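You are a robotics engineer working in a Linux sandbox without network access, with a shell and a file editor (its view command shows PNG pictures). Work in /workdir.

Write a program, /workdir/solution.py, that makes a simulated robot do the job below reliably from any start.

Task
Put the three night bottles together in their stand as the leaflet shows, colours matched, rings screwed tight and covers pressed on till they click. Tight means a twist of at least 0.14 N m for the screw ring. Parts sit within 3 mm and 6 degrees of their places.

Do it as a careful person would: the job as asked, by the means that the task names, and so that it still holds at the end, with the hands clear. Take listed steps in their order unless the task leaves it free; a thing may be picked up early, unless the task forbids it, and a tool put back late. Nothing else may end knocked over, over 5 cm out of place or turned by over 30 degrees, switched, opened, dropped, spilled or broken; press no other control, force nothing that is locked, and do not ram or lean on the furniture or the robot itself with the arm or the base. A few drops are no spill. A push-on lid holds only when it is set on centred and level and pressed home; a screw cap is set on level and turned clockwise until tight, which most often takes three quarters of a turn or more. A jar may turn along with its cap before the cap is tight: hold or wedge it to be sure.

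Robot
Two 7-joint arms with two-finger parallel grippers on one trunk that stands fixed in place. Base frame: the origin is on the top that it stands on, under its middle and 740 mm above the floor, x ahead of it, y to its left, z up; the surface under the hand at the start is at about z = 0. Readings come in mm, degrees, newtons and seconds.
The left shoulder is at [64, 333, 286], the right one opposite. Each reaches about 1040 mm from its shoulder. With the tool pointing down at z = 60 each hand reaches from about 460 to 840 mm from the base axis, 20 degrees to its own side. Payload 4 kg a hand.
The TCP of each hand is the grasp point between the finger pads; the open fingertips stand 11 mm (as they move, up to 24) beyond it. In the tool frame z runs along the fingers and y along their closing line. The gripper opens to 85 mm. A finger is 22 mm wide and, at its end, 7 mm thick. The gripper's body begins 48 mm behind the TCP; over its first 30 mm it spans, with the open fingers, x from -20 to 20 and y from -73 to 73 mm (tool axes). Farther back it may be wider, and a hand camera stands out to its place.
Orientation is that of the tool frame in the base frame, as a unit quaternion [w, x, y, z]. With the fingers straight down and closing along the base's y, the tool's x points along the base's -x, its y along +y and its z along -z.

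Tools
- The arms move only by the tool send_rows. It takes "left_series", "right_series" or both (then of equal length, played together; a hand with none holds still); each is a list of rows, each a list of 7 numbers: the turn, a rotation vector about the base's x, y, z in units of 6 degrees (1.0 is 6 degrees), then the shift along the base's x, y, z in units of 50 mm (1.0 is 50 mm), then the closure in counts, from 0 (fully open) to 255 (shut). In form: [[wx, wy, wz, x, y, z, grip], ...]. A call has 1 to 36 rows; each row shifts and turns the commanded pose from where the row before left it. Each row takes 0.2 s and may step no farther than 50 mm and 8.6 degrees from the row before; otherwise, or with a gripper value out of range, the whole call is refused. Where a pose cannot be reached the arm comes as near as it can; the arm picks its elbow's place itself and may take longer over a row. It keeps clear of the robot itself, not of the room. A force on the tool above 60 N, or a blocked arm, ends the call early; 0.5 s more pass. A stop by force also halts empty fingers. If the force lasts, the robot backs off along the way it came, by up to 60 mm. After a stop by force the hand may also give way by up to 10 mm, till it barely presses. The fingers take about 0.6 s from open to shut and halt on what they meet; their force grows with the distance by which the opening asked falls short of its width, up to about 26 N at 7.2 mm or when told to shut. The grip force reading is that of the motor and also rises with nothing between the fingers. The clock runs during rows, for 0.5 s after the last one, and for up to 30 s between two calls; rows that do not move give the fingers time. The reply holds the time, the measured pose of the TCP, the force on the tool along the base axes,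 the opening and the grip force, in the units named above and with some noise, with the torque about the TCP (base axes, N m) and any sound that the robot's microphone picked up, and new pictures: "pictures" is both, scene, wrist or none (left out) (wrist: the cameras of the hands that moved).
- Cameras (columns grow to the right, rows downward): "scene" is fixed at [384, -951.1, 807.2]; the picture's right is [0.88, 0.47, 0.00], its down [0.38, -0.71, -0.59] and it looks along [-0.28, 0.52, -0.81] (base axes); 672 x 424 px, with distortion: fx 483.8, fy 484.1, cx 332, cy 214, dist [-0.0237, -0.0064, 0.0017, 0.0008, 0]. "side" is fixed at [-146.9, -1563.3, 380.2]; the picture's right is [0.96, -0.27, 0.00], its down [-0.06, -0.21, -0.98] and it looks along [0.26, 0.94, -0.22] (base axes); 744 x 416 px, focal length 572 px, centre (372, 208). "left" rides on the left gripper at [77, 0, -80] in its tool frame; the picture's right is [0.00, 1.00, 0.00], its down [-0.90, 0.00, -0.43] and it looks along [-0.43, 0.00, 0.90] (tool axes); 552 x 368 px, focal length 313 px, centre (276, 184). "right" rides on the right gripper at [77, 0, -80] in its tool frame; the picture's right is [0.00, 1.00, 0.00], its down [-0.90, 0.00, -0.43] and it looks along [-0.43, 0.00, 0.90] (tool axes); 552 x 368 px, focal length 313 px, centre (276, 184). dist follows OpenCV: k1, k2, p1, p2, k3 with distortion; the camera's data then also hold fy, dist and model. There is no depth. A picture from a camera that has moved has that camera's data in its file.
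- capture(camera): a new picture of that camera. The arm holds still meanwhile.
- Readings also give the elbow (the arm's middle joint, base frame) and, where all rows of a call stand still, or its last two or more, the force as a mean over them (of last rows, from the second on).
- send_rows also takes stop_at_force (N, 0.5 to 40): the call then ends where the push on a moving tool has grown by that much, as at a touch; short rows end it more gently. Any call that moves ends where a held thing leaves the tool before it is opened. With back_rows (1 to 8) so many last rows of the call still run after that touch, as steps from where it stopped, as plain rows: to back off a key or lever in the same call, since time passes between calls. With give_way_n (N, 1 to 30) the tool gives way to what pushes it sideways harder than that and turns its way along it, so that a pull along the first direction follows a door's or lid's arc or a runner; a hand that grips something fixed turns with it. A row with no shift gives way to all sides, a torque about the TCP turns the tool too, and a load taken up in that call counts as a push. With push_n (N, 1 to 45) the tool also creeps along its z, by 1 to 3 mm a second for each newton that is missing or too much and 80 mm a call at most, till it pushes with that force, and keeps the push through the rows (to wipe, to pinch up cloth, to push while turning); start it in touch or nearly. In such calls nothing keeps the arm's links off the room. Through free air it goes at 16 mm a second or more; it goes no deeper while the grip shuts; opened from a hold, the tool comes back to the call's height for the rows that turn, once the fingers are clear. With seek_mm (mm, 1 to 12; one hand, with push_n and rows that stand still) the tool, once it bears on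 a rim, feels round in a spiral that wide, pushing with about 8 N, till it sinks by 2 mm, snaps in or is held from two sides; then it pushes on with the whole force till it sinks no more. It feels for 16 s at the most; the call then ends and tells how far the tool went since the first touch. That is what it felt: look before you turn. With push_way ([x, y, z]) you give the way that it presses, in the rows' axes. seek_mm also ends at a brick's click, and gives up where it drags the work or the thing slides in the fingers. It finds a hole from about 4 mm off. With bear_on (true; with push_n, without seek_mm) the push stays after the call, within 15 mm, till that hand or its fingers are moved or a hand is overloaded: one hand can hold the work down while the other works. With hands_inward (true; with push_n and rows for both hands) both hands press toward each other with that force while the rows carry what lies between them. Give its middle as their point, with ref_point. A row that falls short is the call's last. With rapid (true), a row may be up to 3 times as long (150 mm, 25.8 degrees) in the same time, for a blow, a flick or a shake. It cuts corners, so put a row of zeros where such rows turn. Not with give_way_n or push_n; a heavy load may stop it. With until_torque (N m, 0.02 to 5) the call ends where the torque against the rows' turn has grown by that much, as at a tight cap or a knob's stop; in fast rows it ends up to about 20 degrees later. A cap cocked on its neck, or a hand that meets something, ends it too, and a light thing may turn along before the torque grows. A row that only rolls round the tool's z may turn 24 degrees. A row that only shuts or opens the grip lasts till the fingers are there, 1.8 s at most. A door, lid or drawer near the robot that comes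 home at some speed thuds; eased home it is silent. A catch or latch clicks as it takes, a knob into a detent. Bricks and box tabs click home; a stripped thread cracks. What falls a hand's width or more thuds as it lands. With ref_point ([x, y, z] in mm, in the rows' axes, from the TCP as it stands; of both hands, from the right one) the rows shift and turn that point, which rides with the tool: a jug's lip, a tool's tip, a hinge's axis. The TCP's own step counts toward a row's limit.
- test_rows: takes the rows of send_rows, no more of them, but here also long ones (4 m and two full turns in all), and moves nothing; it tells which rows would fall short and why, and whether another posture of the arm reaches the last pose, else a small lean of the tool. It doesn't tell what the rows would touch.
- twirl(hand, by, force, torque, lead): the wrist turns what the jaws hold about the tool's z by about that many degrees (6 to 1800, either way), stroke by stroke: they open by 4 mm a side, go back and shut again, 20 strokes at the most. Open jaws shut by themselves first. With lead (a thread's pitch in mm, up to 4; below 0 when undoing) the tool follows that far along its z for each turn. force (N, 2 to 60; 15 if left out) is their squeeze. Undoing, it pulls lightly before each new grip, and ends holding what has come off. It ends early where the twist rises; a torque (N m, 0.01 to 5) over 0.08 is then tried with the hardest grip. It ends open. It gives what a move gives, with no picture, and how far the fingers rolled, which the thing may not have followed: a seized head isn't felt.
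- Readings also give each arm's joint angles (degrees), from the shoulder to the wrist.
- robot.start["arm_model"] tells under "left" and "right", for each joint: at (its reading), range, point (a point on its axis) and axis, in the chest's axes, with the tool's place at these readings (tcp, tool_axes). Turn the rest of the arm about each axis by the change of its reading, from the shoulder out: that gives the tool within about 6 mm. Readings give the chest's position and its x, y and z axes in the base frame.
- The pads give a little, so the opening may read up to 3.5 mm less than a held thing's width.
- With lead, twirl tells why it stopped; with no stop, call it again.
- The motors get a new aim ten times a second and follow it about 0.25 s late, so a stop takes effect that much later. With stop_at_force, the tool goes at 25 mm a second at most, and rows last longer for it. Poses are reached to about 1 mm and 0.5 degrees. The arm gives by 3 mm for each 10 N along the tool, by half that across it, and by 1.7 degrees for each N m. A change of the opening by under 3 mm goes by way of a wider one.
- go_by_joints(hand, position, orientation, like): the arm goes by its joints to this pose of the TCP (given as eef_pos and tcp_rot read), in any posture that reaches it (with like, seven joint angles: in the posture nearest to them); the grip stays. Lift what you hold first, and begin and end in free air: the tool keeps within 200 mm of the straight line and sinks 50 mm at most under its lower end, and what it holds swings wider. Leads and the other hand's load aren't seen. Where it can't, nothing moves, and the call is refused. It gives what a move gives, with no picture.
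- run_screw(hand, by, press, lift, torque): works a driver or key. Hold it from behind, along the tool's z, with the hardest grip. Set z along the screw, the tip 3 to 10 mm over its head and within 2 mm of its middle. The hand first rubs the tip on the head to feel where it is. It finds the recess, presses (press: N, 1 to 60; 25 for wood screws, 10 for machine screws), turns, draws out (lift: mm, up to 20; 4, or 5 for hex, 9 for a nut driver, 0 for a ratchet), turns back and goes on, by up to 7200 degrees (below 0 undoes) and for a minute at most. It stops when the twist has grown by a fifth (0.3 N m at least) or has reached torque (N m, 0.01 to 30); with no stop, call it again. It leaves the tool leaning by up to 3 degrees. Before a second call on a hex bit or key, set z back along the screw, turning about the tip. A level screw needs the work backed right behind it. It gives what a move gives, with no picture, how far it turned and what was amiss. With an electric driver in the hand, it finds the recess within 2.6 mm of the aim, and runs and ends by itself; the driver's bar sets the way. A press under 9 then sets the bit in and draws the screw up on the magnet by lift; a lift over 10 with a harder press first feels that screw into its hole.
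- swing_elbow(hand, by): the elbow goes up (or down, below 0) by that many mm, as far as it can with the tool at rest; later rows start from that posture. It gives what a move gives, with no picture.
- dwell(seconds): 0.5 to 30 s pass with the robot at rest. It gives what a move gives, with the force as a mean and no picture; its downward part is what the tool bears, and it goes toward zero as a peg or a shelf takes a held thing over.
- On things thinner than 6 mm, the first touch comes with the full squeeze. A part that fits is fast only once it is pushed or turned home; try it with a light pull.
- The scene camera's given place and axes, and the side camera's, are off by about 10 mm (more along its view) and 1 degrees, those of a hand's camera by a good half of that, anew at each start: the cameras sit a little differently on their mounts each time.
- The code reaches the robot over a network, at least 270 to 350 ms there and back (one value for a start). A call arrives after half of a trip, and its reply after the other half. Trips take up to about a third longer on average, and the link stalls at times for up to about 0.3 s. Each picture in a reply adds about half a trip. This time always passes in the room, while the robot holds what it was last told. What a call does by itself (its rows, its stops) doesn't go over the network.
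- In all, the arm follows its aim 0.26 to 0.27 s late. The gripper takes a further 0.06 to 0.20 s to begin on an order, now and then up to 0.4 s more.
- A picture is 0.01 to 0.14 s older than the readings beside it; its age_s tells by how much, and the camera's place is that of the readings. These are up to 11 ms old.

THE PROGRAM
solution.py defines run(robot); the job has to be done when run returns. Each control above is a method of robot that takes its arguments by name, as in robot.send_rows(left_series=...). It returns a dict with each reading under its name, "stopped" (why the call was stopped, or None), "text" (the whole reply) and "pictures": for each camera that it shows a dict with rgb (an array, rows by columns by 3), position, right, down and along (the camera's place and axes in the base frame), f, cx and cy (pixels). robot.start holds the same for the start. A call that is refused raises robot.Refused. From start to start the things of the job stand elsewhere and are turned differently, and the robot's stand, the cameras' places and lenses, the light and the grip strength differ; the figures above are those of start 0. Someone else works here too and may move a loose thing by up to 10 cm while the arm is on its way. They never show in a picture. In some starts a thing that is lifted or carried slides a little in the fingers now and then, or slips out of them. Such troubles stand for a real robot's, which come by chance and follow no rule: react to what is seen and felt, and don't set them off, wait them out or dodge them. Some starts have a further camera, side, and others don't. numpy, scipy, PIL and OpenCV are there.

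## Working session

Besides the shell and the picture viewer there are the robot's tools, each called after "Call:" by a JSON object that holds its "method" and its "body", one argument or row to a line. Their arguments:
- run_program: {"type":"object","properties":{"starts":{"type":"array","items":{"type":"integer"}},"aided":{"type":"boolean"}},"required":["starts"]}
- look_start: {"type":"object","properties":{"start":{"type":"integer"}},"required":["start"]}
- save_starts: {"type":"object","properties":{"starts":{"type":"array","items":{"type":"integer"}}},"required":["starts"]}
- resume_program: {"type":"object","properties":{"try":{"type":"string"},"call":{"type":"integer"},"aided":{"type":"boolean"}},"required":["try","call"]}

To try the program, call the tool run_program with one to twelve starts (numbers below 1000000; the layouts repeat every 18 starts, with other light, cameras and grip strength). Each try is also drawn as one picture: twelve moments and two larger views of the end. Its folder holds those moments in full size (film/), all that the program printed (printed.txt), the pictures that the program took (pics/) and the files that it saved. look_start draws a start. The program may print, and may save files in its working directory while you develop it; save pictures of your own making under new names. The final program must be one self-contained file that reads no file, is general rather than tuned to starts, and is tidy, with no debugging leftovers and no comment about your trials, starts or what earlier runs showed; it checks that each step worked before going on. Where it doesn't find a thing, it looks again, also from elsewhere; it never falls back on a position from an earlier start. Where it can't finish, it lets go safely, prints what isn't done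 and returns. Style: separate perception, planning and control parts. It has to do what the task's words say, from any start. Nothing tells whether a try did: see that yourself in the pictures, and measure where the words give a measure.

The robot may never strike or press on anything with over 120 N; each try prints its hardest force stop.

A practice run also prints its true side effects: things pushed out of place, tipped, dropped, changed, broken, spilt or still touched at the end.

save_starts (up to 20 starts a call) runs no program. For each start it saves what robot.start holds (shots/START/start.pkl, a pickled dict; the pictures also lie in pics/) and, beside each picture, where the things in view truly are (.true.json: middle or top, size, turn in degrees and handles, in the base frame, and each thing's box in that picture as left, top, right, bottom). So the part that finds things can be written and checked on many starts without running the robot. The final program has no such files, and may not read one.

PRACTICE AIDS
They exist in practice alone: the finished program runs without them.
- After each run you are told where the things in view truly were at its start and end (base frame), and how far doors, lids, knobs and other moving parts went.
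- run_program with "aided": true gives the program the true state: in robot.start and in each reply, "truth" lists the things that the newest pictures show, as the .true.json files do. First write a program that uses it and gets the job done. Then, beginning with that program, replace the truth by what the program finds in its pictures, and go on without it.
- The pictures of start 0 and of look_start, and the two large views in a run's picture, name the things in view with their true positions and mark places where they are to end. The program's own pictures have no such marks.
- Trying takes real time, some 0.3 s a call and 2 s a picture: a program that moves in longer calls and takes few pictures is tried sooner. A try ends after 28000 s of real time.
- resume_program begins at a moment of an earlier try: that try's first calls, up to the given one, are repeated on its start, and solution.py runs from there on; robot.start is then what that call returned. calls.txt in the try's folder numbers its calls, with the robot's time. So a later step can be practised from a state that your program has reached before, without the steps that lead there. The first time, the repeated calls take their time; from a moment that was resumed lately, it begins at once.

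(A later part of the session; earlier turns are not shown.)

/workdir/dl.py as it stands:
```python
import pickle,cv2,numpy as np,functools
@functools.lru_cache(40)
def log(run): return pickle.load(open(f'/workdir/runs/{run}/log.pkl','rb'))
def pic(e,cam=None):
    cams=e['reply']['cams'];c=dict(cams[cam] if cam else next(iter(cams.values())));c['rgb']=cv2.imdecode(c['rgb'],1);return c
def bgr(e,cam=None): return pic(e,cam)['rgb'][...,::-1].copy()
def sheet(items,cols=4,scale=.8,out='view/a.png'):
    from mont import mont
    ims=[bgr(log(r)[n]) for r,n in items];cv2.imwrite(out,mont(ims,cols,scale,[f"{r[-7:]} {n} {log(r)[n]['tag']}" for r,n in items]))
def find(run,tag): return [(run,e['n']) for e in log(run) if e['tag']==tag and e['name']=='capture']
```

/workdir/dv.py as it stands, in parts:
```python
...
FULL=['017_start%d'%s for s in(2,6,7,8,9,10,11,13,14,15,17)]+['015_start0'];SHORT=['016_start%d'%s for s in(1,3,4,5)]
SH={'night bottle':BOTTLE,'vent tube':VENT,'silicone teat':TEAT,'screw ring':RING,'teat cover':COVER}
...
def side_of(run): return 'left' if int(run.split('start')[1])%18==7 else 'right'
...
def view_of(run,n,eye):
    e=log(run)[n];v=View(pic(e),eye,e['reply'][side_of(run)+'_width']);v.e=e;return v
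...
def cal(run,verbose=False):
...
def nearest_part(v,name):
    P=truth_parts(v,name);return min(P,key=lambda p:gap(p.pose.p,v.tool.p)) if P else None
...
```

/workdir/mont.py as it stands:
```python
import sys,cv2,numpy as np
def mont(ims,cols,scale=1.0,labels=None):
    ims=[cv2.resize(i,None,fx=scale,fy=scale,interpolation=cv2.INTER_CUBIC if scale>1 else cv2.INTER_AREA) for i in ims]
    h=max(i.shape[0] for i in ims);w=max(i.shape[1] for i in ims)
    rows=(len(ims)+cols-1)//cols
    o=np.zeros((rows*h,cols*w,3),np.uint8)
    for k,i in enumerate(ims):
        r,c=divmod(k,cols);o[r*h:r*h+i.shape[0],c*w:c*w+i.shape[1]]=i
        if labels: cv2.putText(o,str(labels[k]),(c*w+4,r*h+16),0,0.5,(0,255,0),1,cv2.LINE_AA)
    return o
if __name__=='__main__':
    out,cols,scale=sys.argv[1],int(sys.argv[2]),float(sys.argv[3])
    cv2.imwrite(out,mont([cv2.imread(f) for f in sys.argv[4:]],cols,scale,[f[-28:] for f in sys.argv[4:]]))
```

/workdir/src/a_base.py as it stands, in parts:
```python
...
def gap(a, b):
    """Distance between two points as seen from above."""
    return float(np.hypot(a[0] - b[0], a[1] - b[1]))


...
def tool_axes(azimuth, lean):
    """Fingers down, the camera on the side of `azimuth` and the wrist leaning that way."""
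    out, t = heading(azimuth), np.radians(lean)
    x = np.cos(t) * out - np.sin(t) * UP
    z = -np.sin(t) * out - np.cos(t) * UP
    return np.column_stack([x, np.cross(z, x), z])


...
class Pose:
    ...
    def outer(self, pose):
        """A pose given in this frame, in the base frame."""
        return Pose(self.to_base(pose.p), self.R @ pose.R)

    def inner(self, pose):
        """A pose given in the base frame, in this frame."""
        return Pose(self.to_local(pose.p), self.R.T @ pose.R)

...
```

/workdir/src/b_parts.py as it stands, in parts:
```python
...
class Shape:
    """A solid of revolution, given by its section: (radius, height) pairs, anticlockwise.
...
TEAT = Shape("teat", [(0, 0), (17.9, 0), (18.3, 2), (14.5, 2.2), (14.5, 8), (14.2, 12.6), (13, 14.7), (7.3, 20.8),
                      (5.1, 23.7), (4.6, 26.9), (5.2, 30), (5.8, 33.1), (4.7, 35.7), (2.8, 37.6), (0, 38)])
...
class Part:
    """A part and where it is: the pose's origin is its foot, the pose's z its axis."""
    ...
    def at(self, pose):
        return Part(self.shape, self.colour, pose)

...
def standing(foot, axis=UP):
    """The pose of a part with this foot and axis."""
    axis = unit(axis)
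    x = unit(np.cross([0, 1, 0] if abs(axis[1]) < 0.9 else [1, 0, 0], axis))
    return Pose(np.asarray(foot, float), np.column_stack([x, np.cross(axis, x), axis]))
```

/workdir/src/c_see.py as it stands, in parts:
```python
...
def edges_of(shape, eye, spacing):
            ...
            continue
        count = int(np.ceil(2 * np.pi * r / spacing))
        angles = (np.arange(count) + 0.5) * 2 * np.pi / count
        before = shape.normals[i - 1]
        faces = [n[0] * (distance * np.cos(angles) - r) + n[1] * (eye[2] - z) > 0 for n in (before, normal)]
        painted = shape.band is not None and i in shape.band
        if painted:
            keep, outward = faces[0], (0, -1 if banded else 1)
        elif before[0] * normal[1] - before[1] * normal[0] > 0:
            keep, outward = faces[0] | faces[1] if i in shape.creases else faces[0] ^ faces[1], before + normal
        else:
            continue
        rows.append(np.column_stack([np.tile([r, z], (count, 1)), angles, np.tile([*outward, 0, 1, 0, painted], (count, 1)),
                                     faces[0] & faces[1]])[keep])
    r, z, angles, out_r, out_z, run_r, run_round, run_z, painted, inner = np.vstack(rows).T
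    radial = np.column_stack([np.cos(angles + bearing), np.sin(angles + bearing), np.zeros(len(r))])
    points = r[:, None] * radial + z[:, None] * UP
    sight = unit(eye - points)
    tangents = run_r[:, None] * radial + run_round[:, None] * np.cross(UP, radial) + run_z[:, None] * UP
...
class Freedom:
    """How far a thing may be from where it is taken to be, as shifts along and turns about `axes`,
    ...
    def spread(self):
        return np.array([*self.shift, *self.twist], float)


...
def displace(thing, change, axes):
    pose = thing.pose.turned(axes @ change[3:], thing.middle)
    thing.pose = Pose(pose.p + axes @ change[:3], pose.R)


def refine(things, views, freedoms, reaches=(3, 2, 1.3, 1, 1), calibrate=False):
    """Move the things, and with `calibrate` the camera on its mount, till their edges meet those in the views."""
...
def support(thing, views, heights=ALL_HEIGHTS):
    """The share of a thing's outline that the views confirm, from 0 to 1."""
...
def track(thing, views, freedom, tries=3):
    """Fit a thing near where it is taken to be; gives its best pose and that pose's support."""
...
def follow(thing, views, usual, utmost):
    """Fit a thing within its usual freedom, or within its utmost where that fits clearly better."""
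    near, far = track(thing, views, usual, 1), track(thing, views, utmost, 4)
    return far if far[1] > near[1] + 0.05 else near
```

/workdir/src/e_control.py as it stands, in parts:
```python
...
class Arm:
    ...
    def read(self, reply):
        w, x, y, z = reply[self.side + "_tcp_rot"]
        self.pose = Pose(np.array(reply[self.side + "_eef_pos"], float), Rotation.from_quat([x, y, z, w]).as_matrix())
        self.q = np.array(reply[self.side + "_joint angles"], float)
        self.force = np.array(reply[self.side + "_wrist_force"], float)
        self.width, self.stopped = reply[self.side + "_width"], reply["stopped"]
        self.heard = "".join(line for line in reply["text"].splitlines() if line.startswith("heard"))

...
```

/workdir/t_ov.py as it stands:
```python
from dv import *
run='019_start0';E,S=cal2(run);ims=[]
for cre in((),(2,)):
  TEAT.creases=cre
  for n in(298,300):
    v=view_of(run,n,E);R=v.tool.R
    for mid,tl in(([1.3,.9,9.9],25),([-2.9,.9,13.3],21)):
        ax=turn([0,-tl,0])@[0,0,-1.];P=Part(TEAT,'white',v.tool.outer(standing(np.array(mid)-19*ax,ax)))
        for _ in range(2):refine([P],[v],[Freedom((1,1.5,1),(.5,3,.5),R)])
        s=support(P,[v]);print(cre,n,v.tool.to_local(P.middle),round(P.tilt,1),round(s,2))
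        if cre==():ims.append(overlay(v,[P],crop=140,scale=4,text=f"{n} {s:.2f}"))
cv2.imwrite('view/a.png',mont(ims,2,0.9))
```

View /workdir/view/a.png

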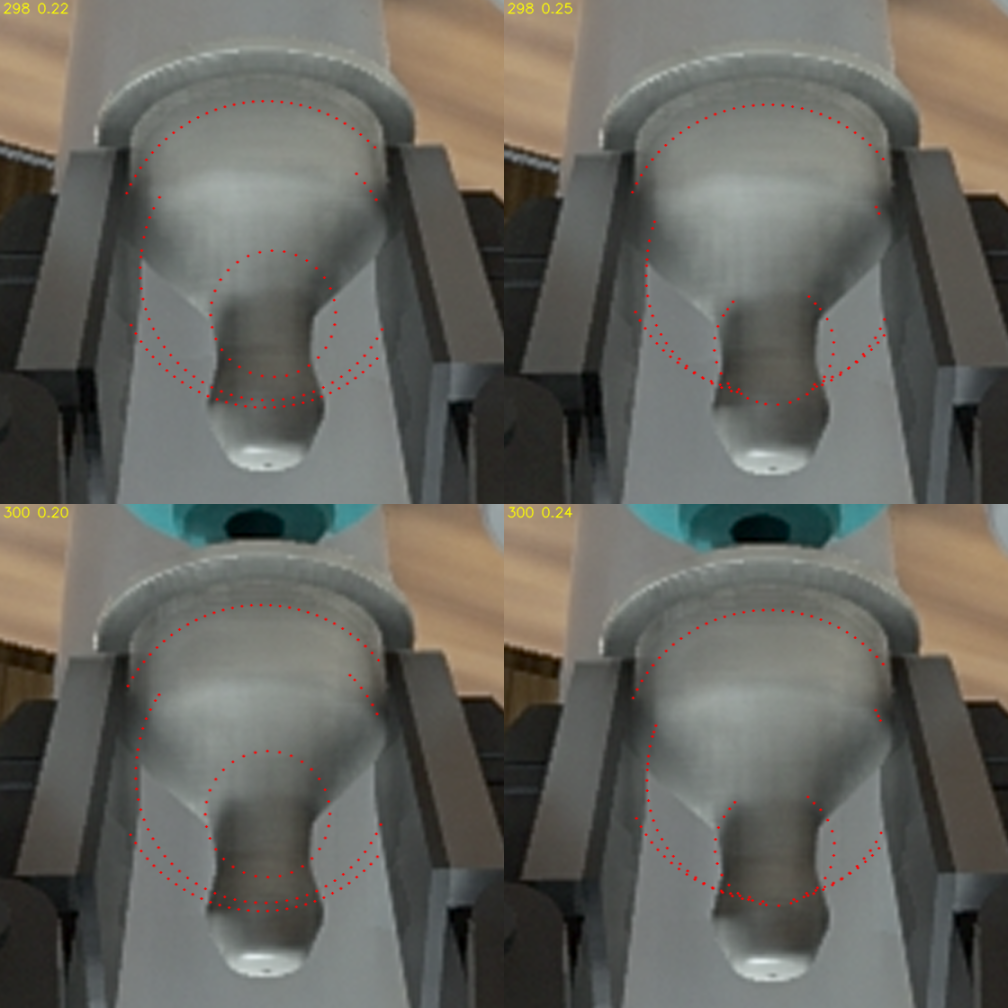

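```bash
cd /workdir && sed -i 's/turn(\[0,-tl,0\])/turn([0,tl,0])/' t_ov.py && python3 t_ov.py
```

```text
() 298 [ 0.63  0.91  9.81] 1.3 0.63
() 298 [-2.82  1.06 12.92] 0.8 0.61
() 300 [ 0.79  0.93  9.62] 5.5 0.68
() 300 [-2.74  0.97 12.84] 4.9 0.58
(2,) 298 [-0.19  0.93 10.5 ] 0.5 0.71
(2,) 298 [-1.88  0.94 13.14] 4.3 0.57
(2,) 300 [-0.07  0.96 10.28] 4.4 0.65
(2,) 300 [-1.39  0.83 12.48] 6.3 0.57
```

View /workdir/view/a.png

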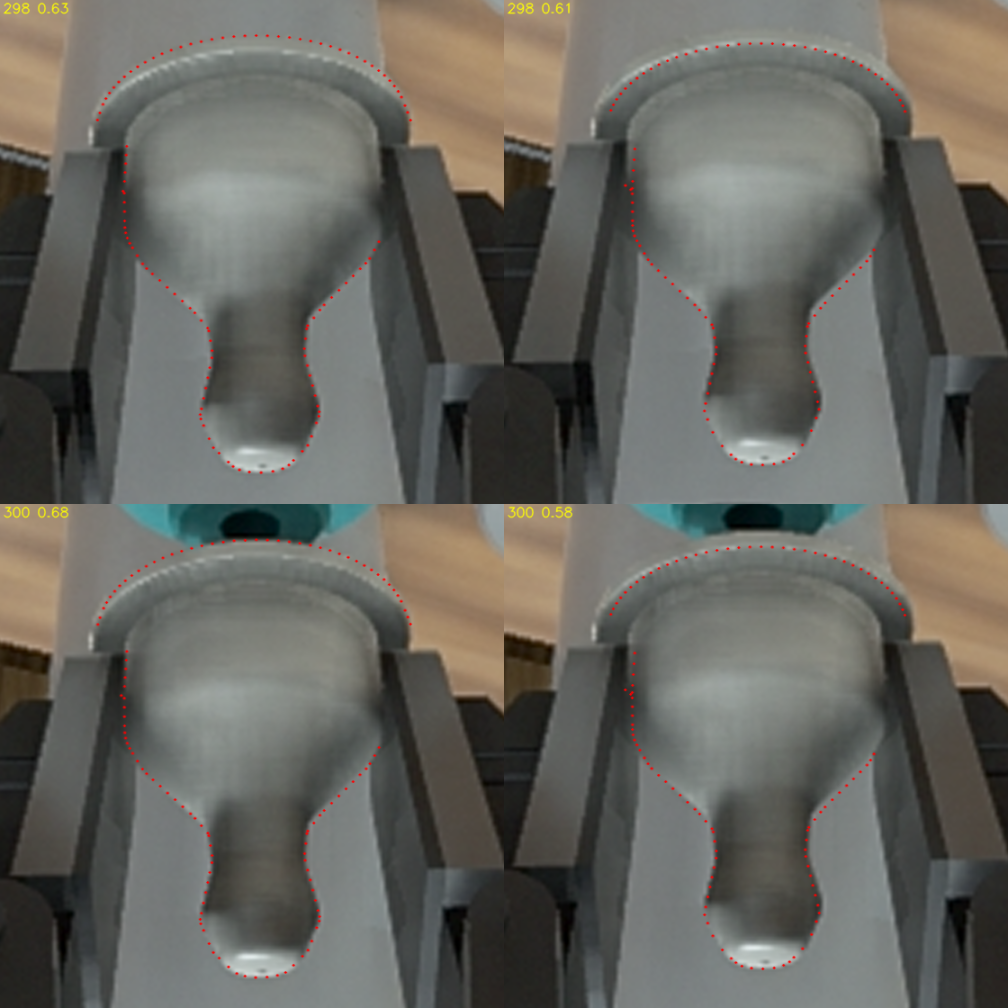

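```bash
cd /workdir && python3 - <<'E'
p='src/c_see.py';s=open(p).read()
s=s.replace("""        elif before[0] * normal[1] - before[1] * normal[0] > 0:
            keep, outward = faces[0] | faces[1] if i in shape.creases else faces[0] ^ faces[1], before + normal
""","""        elif i in shape.creases:
            keep, outward = faces[0] | faces[1], before + normal
        elif before[0] * normal[1] - before[1] * normal[0] > 0:
            keep, outward = faces[0] ^ faces[1], before + normal
""")
open(p,'w').write(s)
E
cat > t_teat.py <<'E'
from dv import *
cases=[]
for run in FULL:
    E,S=cal(run)
    for (_,na),(_,ng),(_,nl),(_,nh),(_,nn) in list(zip(*[find(run,'teat '+t) for t in('above','gripped','lifted','hover','near')]))[:2]:
        v=view_of(run,na,E);p=nearest_part(v,'teat');refine([p],[v],[Freedom((3,3,0))]);g=view_of(run,ng,E);loc=g.tool.inner(p.pose)
        for n in(nh,nn):
            h=view_of(run,n,E);T=[t for t in h.e['reply']['truth'] if SH.get(t['name']) is TEAT]
            if T:q=p.at(h.tool.outer(loc));cases.append((run,n,h,q,min(T,key=lambda t:np.linalg.norm(t['centre']-q.middle))))
print(len(cases));rng=np.random.default_rng(0)
for cre in((),(2,),(2,3)):
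    TEAT.creases=cre;rng=np.random.default_rng(0);errs=[];sup=[];spread=[]
    for run,n,h,q0,T in cases:
        out=[]
        for k in range(3):
            q=copy(q0);displace(q,(k>0)*rng.uniform(-1,1,6)*[4,0,4,0,6,0],h.tool.R)
            q.pose,s=follow(q,[h],Freedom((1,1.5,1),(.5,1,.5),h.tool.R),Freedom((9,1.5,9),(1,14,1),h.tool.R))
            errs.append([*((q.middle-T['centre'])@tool_axes(h.tool.azimuth,0)),q.tilt-T['tilt']]);sup.append(s);out.append(q.pose.p)
        spread.append(np.ptp(out,axis=0).max())
    errs=np.array(errs);print(cre,'mean',errs.mean(0),'std',errs.std(0),'n>2.2:',(np.abs(errs[:,0])>2.2).sum(),'of',len(errs),'sup',np.mean(sup).round(2),np.min(sup).round(2),'spread',np.percentile(spread,[50,90,100]))
E
time python3 t_teat.py
```

```text
48
() mean [-1.44  0.23  0.59  2.05] std [ 2.34  0.92  0.84  2.27] n>2.2: 54 of 144 sup 0.74 0.63 spread [ 0.98  3.12  3.69]
(2,) mean [-0.83  0.23  0.4   0.82] std [ 0.99  0.89  0.44  1.17] n>2.2: 13 of 144 sup 0.71 0.56 spread [ 0.6   1.61  5.02]
(2, 3) mean [-0.71  0.24  0.33  0.85] std [ 0.9   0.9   0.43  1.03] n>2.2: 6 of 144 sup 0.72 0.61 spread [ 0.56  1.19  1.54]
real	2m2.435s
user	3m21.987s
sys	0m2.151s
```

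```bash
cd /workdir && python3 - <<'E'
s=open('t_teat.py').read().split("print(len(cases))")[0]
s+='''
base=np.array(TEAT.section)
def ev(sec,verbose=False):
    sh=Shape('teat',sec,creases=(2,3));errs=[];sup=[]
    for run,n,h,q0,T in cases[::2]:
        q=Part(sh,'white',standing(np.array(T['centre'])-19*q0.axis,q0.axis));q.pose=track(q,[h],Freedom((2,2,2),(.5,4,.5),h.tool.R),1)[0]
        errs.append([*((q.middle-T['centre'])@tool_axes(h.tool.azimuth,0)),q.tilt-T['tilt']]);sup.append(support(q,[h]))
    errs=np.array(errs);return np.mean(sup),errs.mean(0),errs.std(0)
best=ev(base);print(best)
for it in range(2):
  for i,j in((1,0),(2,0),(2,1),(3,0),(3,1),(4,0)):
    for d in(.25,-.25):
        sec=base.copy();sec[i,j]+=d;r=ev(sec)
        if r[0]>best[0]+.002:best,base=r,sec;print(i,j,d,r,flush=True);break
print(base[:6].tolist())
'''
open('t_teat2.py','w').write(s)
E
time OMP_NUM_THREADS=1 python3 t_teat2.py
```

```text
(np.float64(0.7261850262454503), array([-0.86,  0.32,  0.38,  0.76]), array([ 0.75,  0.86,  0.34,  0.71]))
1 0 0.25 (np.float64(0.7405420553197141), array([-0.81,  0.31,  0.37,  0.82]), array([ 0.75,  0.87,  0.33,  0.76]))
2 1 0.25 (np.float64(0.7457069975622385), array([-0.5 ,  0.32,  0.26,  0.25]), array([ 0.75,  0.86,  0.32,  0.6 ]))
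[[0.0, 0.0], [18.15, 0.0], [18.3, 2.25], [14.5, 2.2], [14.5, 8.0], [14.2, 12.6]]
real	1m3.989s
user	1m0.485s
sys	0m1.948s
```

```bash
cd /workdir && sed -n '1,700p' runs/019_start7/trace.txt | awk '/===== teat/{f=1} f' | grep -v "survey\|pic \|hunt\|empty_hand send" | cut -c1-200 | sed -n '20,130p'
```

```text
142 [364s/642] lower send {'stop_at_force': 4.0} p=[162.3, 153.3, 152.6] F=[-0.2, 0.4, 0.0] w=29.0 q3=-39.0 stopped in row 7 (left hand): the force on the tool changed by as much as w 
   # follow sup=0.80 d=[ 0.1 -0.2  0.1] turn=0.1
   # measure_held [ 3.7  0.8 10. ] err=[-0.4 -0.9 -0.1] tilt=0.2/0
144 [367s/647] lower send  p=[162.7, 153.2, 176.7] F=[0.7, 0.4, -0.8] w=29.0 q3=-40.1  
   # lower False dz=31.2
145 [368s/649] hover send  p=[162.5, 153.6, 188.9] F=[-0.3, -0.1, 0.1] w=29.0 q3=-40.6  
   # follow sup=0.71 d=[-0.1  0.3 -0. ] turn=0.0
   # measure_held [ 3.5  0.8 10.1] err=[-0.2 -0.6  0.3] tilt=0.2/0
   # measure_goal [161.2 154.  115.8]
147 [372s/655] hover send {'stop_at_force': 4.0} p=[162.1, 153.7, 170.1] F=[-0.3, 0.6, -0.1] w=29.0 q3=-39.7  
   # follow sup=0.74 d=[-0.1  0.2 -0.1] turn=0.7
   # measure_held [ 3.5  0.8 10.2] err=[-0.4 -1.   0.2] tilt=0.6/0
   # measure_goal [161.3 154.3 115.8]
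149 [375s/663] lower send {'stop_at_force': 4.0} p=[162.6, 154.1, 152.3] F=[-0.4, 0.3, 0.5] w=29.0 q3=-38.8 stopped in row 7 (left hand): the force on the tool changed by as much as w 
   # follow sup=0.80 d=[ 0.2 -0.4  0.2] turn=0.3
   # measure_held [ 3.7  0.8 10. ] err=[ 0.1 -1.   0.6] tilt=0.2/1
151 [377s/669] lower send  p=[162.9, 154.2, 176.6] F=[0.6, -0.4, 0.5] w=29.0 q3=-39.9  
   # lower False dz=31.0
152 [379s/673] hover send  p=[161.9, 153.8, 190.2] F=[0.0, -0.3, -0.5] w=29.0 q3=-40.4  
   # follow sup=0.70 d=[-0.1  0.2 -0. ] turn=0.1
   # measure_held [ 3.5  0.8 10.1] err=[-0.8 -1.   0.4] tilt=0.3/1
   # measure_goal [161.1 154.6 115.8]
154 [382s/680] hover send {'stop_at_force': 4.0} p=[162.4, 153.8, 169.8] F=[-0.3, -0.5, 0.2] w=29.0 q3=-39.4  
   # follow sup=0.73 d=[-0.1  0.3 -0.2] turn=0.2
   # measure_held [ 3.4  0.8 10.4] err=[-0.5 -1.  -0. ] tilt=0.2/1
   # measure_goal [161.3 154.2 115.8]
156 [385s/687] lower send {'stop_at_force': 4.0} p=[162.1, 153.4, 146.0] F=[0.6, 0.0, 0.7] w=29.0 q3=-38.1 stopped in row 7 (left hand): the force on the tool changed by as much as w 
   # lower True dz=0.3
157 [388s/691] place send  p=[162.7, 153.0, 200.7] F=[-0.7, -0.9, -0.4] w=40.7 q3=-40.3  
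   # follow sup=0.86 d=[ 0.1 -0.5  0.7] turn=0.0
   # confirm err=[-0.6 -0.3 -0.2] tilt=0.0/0
   # ===== ring red
   # plan_grasp direct=True low=1.5 az=-30 lean=25 slant=25
159 [392s/698] pick send  p=[181.0, -49.9, 174.3] F=[0.3, 0.3, 0.6] w=61.0 q3=-30.3  
160 [393s/699] pick send  p=[184.3, -47.3, 173.9] F=[-0.1, -0.3, 0.5] w=61.0 q3=-30.2  
162 [395s/702] pick send  p=[183.6, -45.0, 83.1] F=[0.1, 0.1, -0.5] w=61.0 q3=-28.9  
   # pin_down 0.84 (array([182. , -48.2,  15.2]), 0)
   # examine True red ring err=[-0.1 -1.2  1.1] tilt=0.0/0
164 [400s/709] pick send {'stop_at_force': 5.0} p=[184.1, -46.2, 27.8] F=[0.3, -0.4, 0.2] w=61.0 q3=-26.8  
165 [402s/712] pick send  p=[185.2, -45.1, 83.1] F=[0.7, -0.5, 0.2] w=61.0 q3=-28.4  
   # TROUBLE pick the fingers met something on the way down
   # plan_grasp direct=True low=1.5 az=-30 lean=25 slant=25
   # TROUBLE pick there is no free way for the arm
   # plan_grasp direct=True low=1.5 az=-30 lean=25 slant=25
196 [510s/927] pick send  p=[183.1, -49.1, 175.2] F=[0.6, -0.3, -0.7] w=61.0 q3=-9.8  
197 [511s/930] pick send  p=[182.4, -48.1, 173.6] F=[-0.5, -0.4, 0.9] w=61.0 q3=-9.8  
199 [513s/934] pick send  p=[182.2, -47.2, 83.0] F=[0.1, 0.0, 0.9] w=61.0 q3=-9.5  
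   # pin_down 0.84 (array([181.9, -48.2,  15. ]), 0)
   # examine True red ring err=[-0.2 -1.2  0.9] tilt=0.0/0
201 [518s/945] pick send {'stop_at_force': 5.0} p=[181.0, -47.0, 26.2] F=[-0.6, 0.1, -0.5] w=61.0 q3=-9.2  
202 [519s/947] pick send  p=[179.8, -47.9, 82.8] F=[-1.4, 1.0, -0.2] w=61.0 q3=-9.7  
   # TROUBLE pick the fingers met something on the way down
   # plan_grasp direct=True low=1.5 az=-30 lean=25 slant=25
   # TROUBLE pick there is no free way for the arm
   # plan_grasp direct=True low=1.5 az=-30 lean=25 slant=25
237 [633s/1185] pick send  p=[181.7, -48.5, 173.2] F=[0.5, 0.2, 0.3] w=61.0 q3=-9.7  
239 [635s/1189] pick send  p=[183.8, -48.1, 83.5] F=[0.7, -0.7, 0.4] w=61.0 q3=-9.3  
   # pin_down 0.84 (array([181.8, -48.4,  15.2]), 0)
   # examine True red ring err=[-0.3 -1.3  1. ] tilt=0.0/0
241 [640s/1198] pick send {'stop_at_force': 5.0} p=[181.4, -48.6, 27.4] F=[0.1, 0.3, 0.3] w=61.0 q3=-9.1  
242 [642s/1203] pick send  p=[182.0, -47.9, 28.1] F=[0.3, -0.6, 0.0] w=49.3 q3=-9.1  
243 [644s/1205] pick send  p=[181.8, -47.7, 43.0] F=[0.1, 1.0, -1.0] w=49.3 q3=-9.2  
244 [649s/1217] hover send  p=[160.4, 155.7, 181.3] F=[-0.2, 0.2, 0.3] w=49.3 q3=-15.4  
245 [650s/1219] hover send  p=[161.6, 153.4, 182.5] F=[0.0, 0.3, -0.9] w=49.3 q3=-15.4  
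   # follow sup=0.66 d=[-0.6 -0.6 -0.8] turn=0.3
   # measure_held [ 5.9  0.8 11.8] err=[-0.3 -0.5  0.3] tilt=0.5/0
   # measure_goal [160.7 155.1 106.6]
247 [654s/1228] hover send {'stop_at_force': 4.0} p=[161.4, 154.5, 154.1] F=[-0.6, -0.7, 0.8] w=49.3 q3=-12.9  
   # follow sup=0.63 d=[ 0.  -0.1  0. ] turn=0.2
   # measure_held [ 6.   0.8 11.7] err=[-0.5 -0.8  0.2] tilt=0.3/0
   # measure_goal [160.5 155.2 106.6]
249 [658s/1239] lower send {'stop_at_force': 4.0} p=[160.8, 155.4, 130.6] F=[0.0, 0.4, 0.8] w=49.3 q3=-12.7 stopped in row 8 (left hand): the force on the tool changed by as much as w 
   # lower True dz=0.6
250 [659s/1244] place send {'push_n': 8.0} p=[161.0, 155.4, 130.4] F=[0.0, 1.2, 6.5] w=49.3 q3=-12.7  
251 [661s/1250] place send  p=[159.9, 154.4, 185.7] F=[0.3, -1.1, -0.1] w=61.2 q3=-13.7  
   # follow sup=0.70 d=[ 0.8 -0.5  0.9] turn=0.0
   # confirm err=[ 0.4 -1.3 -0.2] tilt=0.0/0
253 [666s/1257] screw send  p=[163.2, 152.9, 197.2] F=[0.2, -0.4, 0.1] w=55.1 q3=-2.3  
254 [667s/1259] screw send  p=[161.9, 155.4, 198.1] F=[0.4, 0.3, -0.9] w=55.1 q3=-2.2  
255 [669s/1261] screw send  p=[161.9, 156.4, 141.7] F=[-0.1, 0.4, -0.4] w=55.1 q3=-2.6  
256 [670s/1262] screw send  p=[162.0, 154.8, 143.1] F=[0.3, 0.5, -1.5] w=55.1 q3=-2.8  
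257 [672s/1267] screw send  p=[162.3, 155.2, 143.4] F=[0.0, 0.4, 2.9] w=42.9 q3=-2.7  
258 [676s/1280] screw send {'push_n': 30.0, 'until_torque': 0.35} p=[160.9, 153.4, 141.7] F=[-1.0, 2.5, 27.6] w=42.9 q3=-25.3  
259 [681s/1289] screw send  p=[163.0, 154.3, 143.1] F=[-0.4, -0.2, -0.2] w=55.5 q3=-4.3  
260 [682s/1290] screw send  p=[162.4, 154.8, 140.4] F=[-0.3, -0.2, 0.4] w=55.5 q3=-4.3  
261 [684s/1294] screw send  p=[162.9, 154.9, 141.5] F=[0.5, 0.8, 2.3] w=44.8 q3=-4.3  
262 [688s/1309] screw send {'push_n': 30.0, 'until_torque': 0.35} p=[160.8, 153.3, 140.2] F=[-1.2, 0.2, 27.6] w=42.3 q3=-26.7  
263 [692s/1319] screw send  p=[162.8, 155.0, 141.7] F=[-0.9, 0.0, 0.2] w=55.5 q3=-5.6  
264 [694s/1321] screw send  p=[163.0, 154.7, 141.0] F=[-0.1, 0.9, 0.0] w=55.5 q3=-5.6  
265 [695s/1325] screw send  p=[163.2, 154.9, 141.5] F=[-0.2, 0.6, 2.5] w=43.1 q3=-5.6  
266 [699s/1341] screw send {'push_n': 30.0, 'until_torque': 0.35} p=[161.0, 152.8, 139.3] F=[-2.4, 2.7, 28.6] w=43.1 q3=-27.8  
267 [704s/1350] screw send  p=[162.7, 154.5, 140.8] F=[0.1, 0.3, 0.0] w=54.7 q3=-6.7  
268 [705s/1352] screw send  p=[162.6, 154.9, 139.1] F=[0.2, -0.2, -0.7] w=54.7 q3=-6.8  
269 [707s/1358] screw send  p=[163.0, 154.7, 140.2] F=[-1.0, 1.2, 3.7] w=41.8 q3=-6.7  
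270 [711s/1375] screw send {'push_n': 30.0, 'until_torque': 0.35} p=[161.0, 153.3, 138.0] F=[-1.5, 2.0, 26.9] w=41.8 q3=-28.6  
271 [716s/1384] screw send  p=[162.9, 154.5, 139.8] F=[0.0, 0.3, -0.7] w=55.7 q3=-7.5  
272 [717s/1386] screw send  p=[162.5, 154.6, 137.9] F=[-0.3, 0.0, -0.7] w=55.7 q3=-7.6  
273 [719s/1390] screw send  p=[162.8, 154.7, 138.7] F=[0.3, 0.4, 3.1] w=43.3 q3=-7.5  
274 [721s/1398] screw send {'push_n': 30.0, 'until_torque': 0.35} p=[163.1, 153.9, 138.3] F=[-0.8, 0.3, 2.2] w=43.3 q3=-13.1 stopped in row 5 (left hand): the torque grew by the amount asked; the comm
275 [723s/1403] screw send  p=[160.9, 153.6, 194.4] F=[0.2, -0.1, -1.2] w=54.8 q3=-13.7  
   # sunk_to True err=[-0.4 -1.3  0.3] tilt=0.0/0
   # ===== cover red
   # plan_grasp direct=True low=9 az=-78 lean=25 slant=25
277 [728s/1412] pick send  p=[255.6, -201.8, 181.0] F=[-0.3, 0.6, 0.6] w=60.9 q3=-15.8  
279 [730s/1416] pick send  p=[256.7, -199.5, 91.5] F=[-0.1, 0.7, -0.7] w=60.9 q3=-15.6  
   # pin_down 0.72 (array([ 256.2, -201.2,   28.9]), 2)
   # examine True red cover err=[ 0.  -0.6  0.4] tilt=0.0/0
281 [736s/1426] pick send {'stop_at_force': 5.0} p=[255.9, -200.4, 35.7] F=[1.0, -1.1, -0.8] w=60.9 q3=-15.1  
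282 [738s/1431] pick send  p=[255.9, -200.6, 36.2] F=[0.0, -0.6, 0.0] w=47.7 q3=-15.2  
283 [739s/1435] pick send  p=[255.8, -200.7, 51.8] F=[0.5, -0.1, 0.0] w=47.7 q3=-15.2  
284 [747s/1456] hover send  p=[160.1, 155.0, 197.7] F=[-0.3, -0.2, 0.0] w=47.7 q3=-17.6  
```

```bash
cd /workdir && python3 - <<'E'
from dl import *
for run,ns in(('019_start7',(141,142,143,148,149,150,155,156,158)),('019_start0',(300,301,302,307,308,322,323))):
  L=log(run)
  for n in ns:
    r=L[n]['reply'];s='left' if '7' in run[-1] else 'right';p=r[s+'_eef_pos']
    T=[(t['name'][:7],t['centre'],t['tilt'],t['foot_top_z']) for t in r.get('truth',[]) if np.hypot(t['centre'][0]-p[0],t['centre'][1]-p[1])<20 and 'stand' not in t['name']]
    print(n,L[n]['name'][:4],p,T)
E
grep -A3 "^142 " runs/019_start7/trace.txt | head -1; sed -n '1,700p' runs/019_start7/trace.txt | awk '/^284 /{f=1} f' | cut -c1-260; grep "^1[34][0-9] " runs/019_start7/trace.txt | cut -c1-150 | sed -n 5,13p
```

```text
141 capt [161.4, 153.3, 169.8] [('silicon', [161.0, 154.0, 159.0], 0, [140.0, 178.0]), ('night b', [161.0, 155.0, 61.0], 0, [8.0, 113.0]), ('vent tu', [160.0, 155.0, 82.0], 0, [38.0, 125.0])]
142 send [162.3, 153.3, 152.6] [('silicon', [162.0, 154.0, 142.0], 0, [122.0, 161.0]), ('night b', [161.0, 155.0, 61.0], 0, [8.0, 113.0]), ('vent tu', [161.0, 155.0, 82.0], 0, [38.0, 125.0])]
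143 capt [162.3, 153.3, 152.6] [('silicon', [162.0, 154.0, 142.0], 0, [122.0, 161.0]), ('night b', [161.0, 155.0, 61.0], 0, [8.0, 113.0]), ('vent tu', [161.0, 155.0, 82.0], 0, [38.0, 125.0])]
148 capt [162.1, 153.7, 170.1] [('silicon', [162.0, 155.0, 159.0], 0, [140.0, 178.0]), ('night b', [161.0, 155.0, 61.0], 0, [8.0, 113.0]), ('vent tu', [161.0, 155.0, 82.0], 0, [38.0, 125.0])]
149 send [162.6, 154.1, 152.3] [('silicon', [162.0, 155.0, 141.0], 1, [122.0, 160.0]), ('night b', [161.0, 155.0, 61.0], 0, [8.0, 113.0]), ('vent tu', [162.0, 155.0, 82.0], 0, [38.0, 125.0])]
150 capt [162.6, 154.1, 152.3] [('silicon', [162.0, 155.0, 141.0], 1, [122.0, 160.0]), ('night b', [161.0, 155.0, 61.0], 0, [8.0, 113.0]), ('vent tu', [162.0, 155.0, 82.0], 0, [38.0, 125.0])]
155 capt [162.4, 153.8, 169.8] [('silicon', [162.0, 155.0, 159.0], 1, [140.0, 178.0]), ('night b', [161.0, 155.0, 61.0], 0, [8.0, 113.0]), ('vent tu', [162.0, 155.0, 82.0], 0, [38.0, 125.0])]
156 send [162.1, 153.4, 146.0] [('silicon', [162.0, 154.0, 135.0], 0, [116.0, 154.0]), ('night b', [161.0, 155.0, 60.0], 0, [8.0, 113.0]), ('vent tu', [161.0, 155.0, 81.0], 0, [38.0, 125.0])]
158 capt [162.7, 153.0, 200.7] [('silicon', [162.0, 154.0, 135.0], 0, [116.0, 154.0]), ('night b', [161.0, 155.0, 61.0], 0, [8.0, 113.0]), ('vent tu', [161.0, 155.0, 82.0], 0, [38.0, 125.0])]
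300 capt [203.6, -253.1, 170.4] [('night b', [196.0, -257.0, 61.0], 0, [8.0, 113.0]), ('silicon', [200.0, -255.0, 161.0], 4, [141.0, 182.0]), ('vent tu', [196.0, -258.0, 82.0], 0, [38.0, 125.0])]
301 send [203.4, -253.0, 151.7] [('night b', [196.0, -257.0, 61.0], 0, [8.0, 113.0]), ('silicon', [201.0, -255.0, 143.0], 9, [120.0, 165.0]), ('vent tu', [196.0, -257.0, 82.0], 0, [38.0, 125.0])]
302 capt [203.4, -253.0, 151.7] [('night b', [196.0, -257.0, 61.0], 0, [8.0, 113.0]), ('silicon', [201.0, -255.0, 143.0], 9, [120.0, 165.0]), ('vent tu', [196.0, -257.0, 82.0], 0, [38.0, 125.0])]
307 capt [198.2, -255.0, 168.9] [('night b', [196.0, -257.0, 61.0], 0, [8.0, 113.0]), ('silicon', [197.0, -256.0, 160.0], 1, [140.0, 179.0]), ('vent tu', [196.0, -257.0, 82.0], 0, [38.0, 125.0])]
308 send [198.2, -255.2, 144.5] [('night b', [196.0, -257.0, 60.0], 0, [8.0, 113.0]), ('silicon', [196.0, -257.0, 135.0], 0, [116.0, 154.0]), ('vent tu', [196.0, -257.0, 81.0], 0, [38.0, 125.0])]
322 capt [188.2, -344.0, 168.5] [('night b', [186.0, -344.0, 61.0], 0, [8.0, 113.0]), ('vent tu', [185.0, -344.0, 82.0], 0, [38.0, 125.0]), ('silicon', [185.0, -344.0, 159.0], 0, [140.0, 178.0])]
323 send [188.2, -344.8, 144.5] [('night b', [186.0, -344.0, 60.0], 0, [8.0, 113.0]), ('vent tu', [185.0, -345.0, 81.0], 0, [38.0, 125.0]), ('silicon', [185.0, -345.0, 135.0], 0, [116.0, 154.0])]
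142 [364s/642] lower send {'stop_at_force': 4.0} p=[162.3, 153.3, 152.6] F=[-0.2, 0.4, 0.0] w=29.0 q3=-39.0 stopped in row 7 (left hand): the force on the tool changed by as much as w 
284 [747s/1456] hover send  p=[160.1, 155.0, 197.7] F=[-0.3, -0.2, 0.0] w=47.7 q3=-17.6  
285 pic measure_held
   # follow sup=0.62 d=[-1.2  0.7 -0.5] turn=0.8
   # measure_held [2.6 0.9 7.4] err=[-0.2 -0.4  0.9] tilt=0.8/1
   # measure_goal [161.6 154.8 114. ]
286 [751s/1470] hover send {'stop_at_force': 4.0} p=[162.9, 154.5, 170.7] F=[-0.3, -0.1, -0.5] w=47.7 q3=-17.2  
287 pic measure_held
   # follow sup=0.55 d=[-0.   0.1 -0. ] turn=0.3
   # measure_held [2.7 0.9 7.3] err=[ 0.4 -0.7  0.3] tilt=0.4/1
   # measure_goal [161.6 154.9 114. ]
288 [754s/1480] lower send {'stop_at_force': 4.0} p=[162.1, 154.4, 145.8] F=[-1.7, 0.7, -0.9] w=47.7 q3=-16.9 stopped in row 9 (left hand): the force on the tool changed by as much as w heard: snap
   # lower True dz=0.5
289 [756s/1483] place send  p=[163.1, 154.1, 201.4] F=[-0.5, -0.1, 0.5] w=60.9 q3=-17.9  
290 pic confirm
   # follow sup=0.49 d=[-0.1 -0.5  0.6] turn=0.0
   # confirm err=[-0.4 -0.6  0.5] tilt=0.0/0
291 [761s/1491] inspect send  p=[230.6, 195.5, 277.4] F=[-0.4, 0.3, 0.6] w=60.9 q3=4.7  
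292 pic inspect
293 [766s/1498] inspect send  p=[201.7, 86.7, 277.2] F=[0.6, 0.7, -0.2] w=60.9 q3=-19.5  
294 [767s/1499] inspect send  p=[200.1, 84.9, 277.1] F=[0.2, 1.1, -0.6] w=60.9 q3=-19.7  
295 pic inspect
296 [768s/1502] empty_hand send  p=[200.2, 85.0, 277.1] F=[0.5, 0.3, 0.5] w=60.9 q3=-19.7  
297 [772s/1506] withdraw send  p=[298.9, 328.2, 332.7] F=[0.9, 0.4, 0.2] w=60.9 q3=8.0  
298 [773s/1508] withdraw send  p=[300.2, 330.4, 330.0] F=[-0.9, -0.3, 0.0] w=60.9 q3=8.2  
134 [350s/615] pick send {'stop_at_force': 5.0} p=[106.0, -48.7, 33.9] F=[0.0, 1.3, -0.4] w=41.3 q3=-34.0  
135 [351s/617] pick send  p=[105.9, -48.6, 34.1] F=[0.2, -0.8, 0.5] w=29.0 q3=-34.0  
136 [352s/619] pick send  p=[106.6, -49.0, 48.7] F=[0.1, -0.8, -0.6] w=29.0 q3=-34.5  
137 [357s/626] hover send  p=[159.3, 154.3, 189.4] F=[0.2, -0.2, 0.2] w=29.0 q3=-41.0  
138 [358s/629] hover send  p=[161.6, 153.7, 188.4] F=[0.0, 0.5, -0.1] w=29.0 q3=-40.9  
139 pic measure_held
140 [361s/635] hover send {'stop_at_force': 4.0} p=[161.4, 153.3, 169.8] F=[-0.1, -0.2, -0.4] w=29.0 q3=-40.0  
141 pic measure_held
142 [364s/642] lower send {'stop_at_force': 4.0} p=[162.3, 153.3, 152.6] F=[-0.2, 0.4, 0.0] w=29.0 q3=-39.0 stopped in row 7 (left hand): the force on
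```

```bash
cd /workdir && grep -h "teat" runs/017_start6/trace.txt | cut -c1-210 | sed -n 1,22p; python3 - <<'E'
from dv import *
for run in FULL:
    L=log(run);s=side_of(run);out=[]
    for e in L:
        if e['tag'].startswith('teat') and e['name']=='send_rows' and ('stop_at_force' in e['kw'] or 'push_n' in e['kw']) and e['reply'][s+'_eef_pos'][2]>100:
            p=e['reply'][s+'_eef_pos'];T={t['name'][:3]:t for t in e['reply']['truth'] if gap(t['centre'],p)<20}
            d=np.array(T['sil']['centre'])-T['ven']['centre'] if 'sil' in T and 'ven' in T else None
            out.append(f"{e['tag'][5:9]}{e['kw'].get('stop_at_force',e['kw'].get('push_n'))}:{'' if d is None else (int(d[0]),int(d[1]),int(d[2]-53))}")
    print(run,*out)
E
```

```text
128 [213s/417] teat go send  p=[192.0, -407.9, 248.6] F=[0.3, -0.3, 1.2] w=42.4  
129 [217s/428] teat go go_b  p=[73.6, -595.4, 249.7] F=[-0.7, 0.3, 0.6] w=42.4  
130 pic teat high
131 [220s/433] teat high send  p=[74.0, -595.8, 85.1] F=[0.2, 0.1, -0.9] w=42.4  
132 pic teat above
133 [223s/438] teat down send {'stop_at_force': 5} p=[73.3, -595.4, 32.4] F=[0.0, 0.0, -0.4] w=42.4  
134 [225s/443] teat down send  p=[73.4, -595.6, 32.7] F=[0.2, -0.8, 0.4] w=28.8  
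135 pic teat gripped
136 [228s/451] teat lift send  p=[73.2, -595.5, 214.2] F=[-0.7, 0.5, -1.6] w=28.8  
137 pic teat lifted
138 [235s/472] teat carry go_b  p=[189.7, -227.2, 214.3] F=[0.1, -0.5, 0.1] w=28.8  
139 pic teat hover
140 [238s/477] teat lower send  p=[190.3, -228.0, 162.5] F=[-0.6, 0.5, 0.6] w=28.8  
141 pic teat near
142 [241s/485] teat near send {'stop_at_force': 4} p=[188.4, -227.6, 144.4] F=[-0.1, 0.1, 1.4] w=28.8 stopped in row 7 (right hand): the force on the tool changed by as much as was asked; the commanded pose now
143 pic teat placed
144 [243s/493] teat release send  p=[188.8, -228.7, 199.7] F=[-0.1, -0.7, 0.4] w=42.9  
145 pic teat check
146 [245s/496] teat go send  p=[189.6, -227.9, 251.3] F=[0.5, 0.0, -0.4] w=42.9  
147 [252s/509] teat go go_b  p=[84.7, -670.5, 250.0] F=[0.1, 0.2, 0.8] w=42.9  
148 pic teat high
149 [254s/514] teat high send  p=[85.0, -669.4, 86.3] F=[-0.1, -1.2, 0.6] w=42.9  
017_start2 near4:(1, -1, 6) near4:(0, 0, 1) near4:
017_start6 near4:(0, -1, 1) near4:(0, 0, 1) near4:(1, 0, 1)
017_start7 near4:(1, 0, 1) near4:(0, -1, 1) near4:(0, 0, 1)
017_start8 near4:(1, 0, 1) near4:(0, 0, 1) near4:
017_start9 near4:(0, 0, 1) near4:(0, 0, 1) near4:(0, 0, 1)
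017_start10 near4:(1, 0, 1) near4:(0, 0, 6) near4:(0, 0, 1)
017_start11 near4:(0, -1, 7) near4:(0, -1, 1) near4:(0, 0, 1)
017_start13 near4:(0, 2, 7) near4:(0, 0, 1) near4:(10, -8, -1)
017_start14 near4:(0, 0, 1) near4:(1, 0, 1) near4:(0, 0, 1)
017_start15 near4:(0, 0, 1) near4:(-1, 0, 1) near4:(1, 0, 1)
017_start17 near4:(0, 1, 1) near4:(0, 1, 1) near4:(1, 0, 6)
015_start0 lowe4:(-1, -2, 18) near4:(1, -4, 6) lowe4:(0, 0, 17) near4:(0, 0, 1) lowe4:(-1, 2, 18) near4:(-1, 3, 9)
```

```bash
cd /workdir && python3 - <<'E'
from dv import *
for run in FULL:
    L=log(run);s=side_of(run);out=[]
    for e in L:
        if e['tag'] in('teat placed','teat check') and e['name']=='capture':
            p=e['reply'][s+'_eef_pos'];T={t['name'][:3]:t for t in e['reply']['truth'] if gap(t['centre'],p)<20}
            d=np.array(T['sil']['centre'])-T['ven']['centre'] if 'sil' in T and 'ven' in T else None
            out.append(f"{e['tag'][5:6]}:{'' if d is None else (int(d[0]),int(d[1]),int(d[2]-53),T['sil']['tilt'])}".replace(' ',''))
    print(run,*out)
E
```

```text
017_start2 p:(1,-1,6,1) c:(1,0,0,0) p:(0,0,1,0) c:(0,0,0,0) p: c:
017_start6 p:(0,-1,1,0) c:(0,0,0,0) p:(0,0,1,0) c:(0,0,0,0) p:(1,0,1,1) c:(1,0,0,0)
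017_start7 p:(1,0,1,0) c:(1,0,0,0) p:(0,-1,1,0) c:(0,0,0,0) p:(0,0,1,0) c:(0,0,0,0)
017_start8 p:(1,0,1,1) c:(0,0,0,0) p:(0,0,1,1) c:(0,0,0,0) p: c:
017_start9 p:(0,0,1,0) c:(0,-1,0,0) p:(0,0,1,0) c:(0,0,0,0) p:(0,0,1,0) c:(0,0,0,0)
017_start10 p:(1,0,1,1) c:(1,0,0,0) p:(0,0,6,0) c:(1,0,0,0) p:(-1,0,1,1) c:(-1,0,0,0)
017_start11 p:(0,-1,7,0) c:(0,0,0,0) p:(0,-1,1,1) c:(0,-1,0,0) p:(0,0,1,0) c:(0,0,0,0)
017_start13 p:(0,2,7,1) c:(0,0,0,0) p:(0,0,1,0) c:(0,0,0,0) p:(10,-8,-1,13) c:(10,-9,-1,13)
017_start14 p:(0,0,1,0) c:(0,0,0,0) p:(0,0,1,0) c:(0,0,0,0) p:(0,0,1,0) c:(0,0,0,0)
017_start15 p:(0,0,1,0) c:(0,0,0,0) p:(0,0,1,0) c:(0,0,0,0) p:(1,0,1,0) c:(0,-1,0,0)
017_start17 p:(0,1,1,1) c:(0,1,0,0) p:(0,1,1,0) c:(-1,1,0,0) p:(1,0,6,0) c:(0,0,0,0)
015_start0 p:(1,-4,6,1) c:(0,0,0,0) p:(0,0,1,0) c:(0,0,0,0) p:(-1,3,9,1) c:(-3,8,4,18)
```

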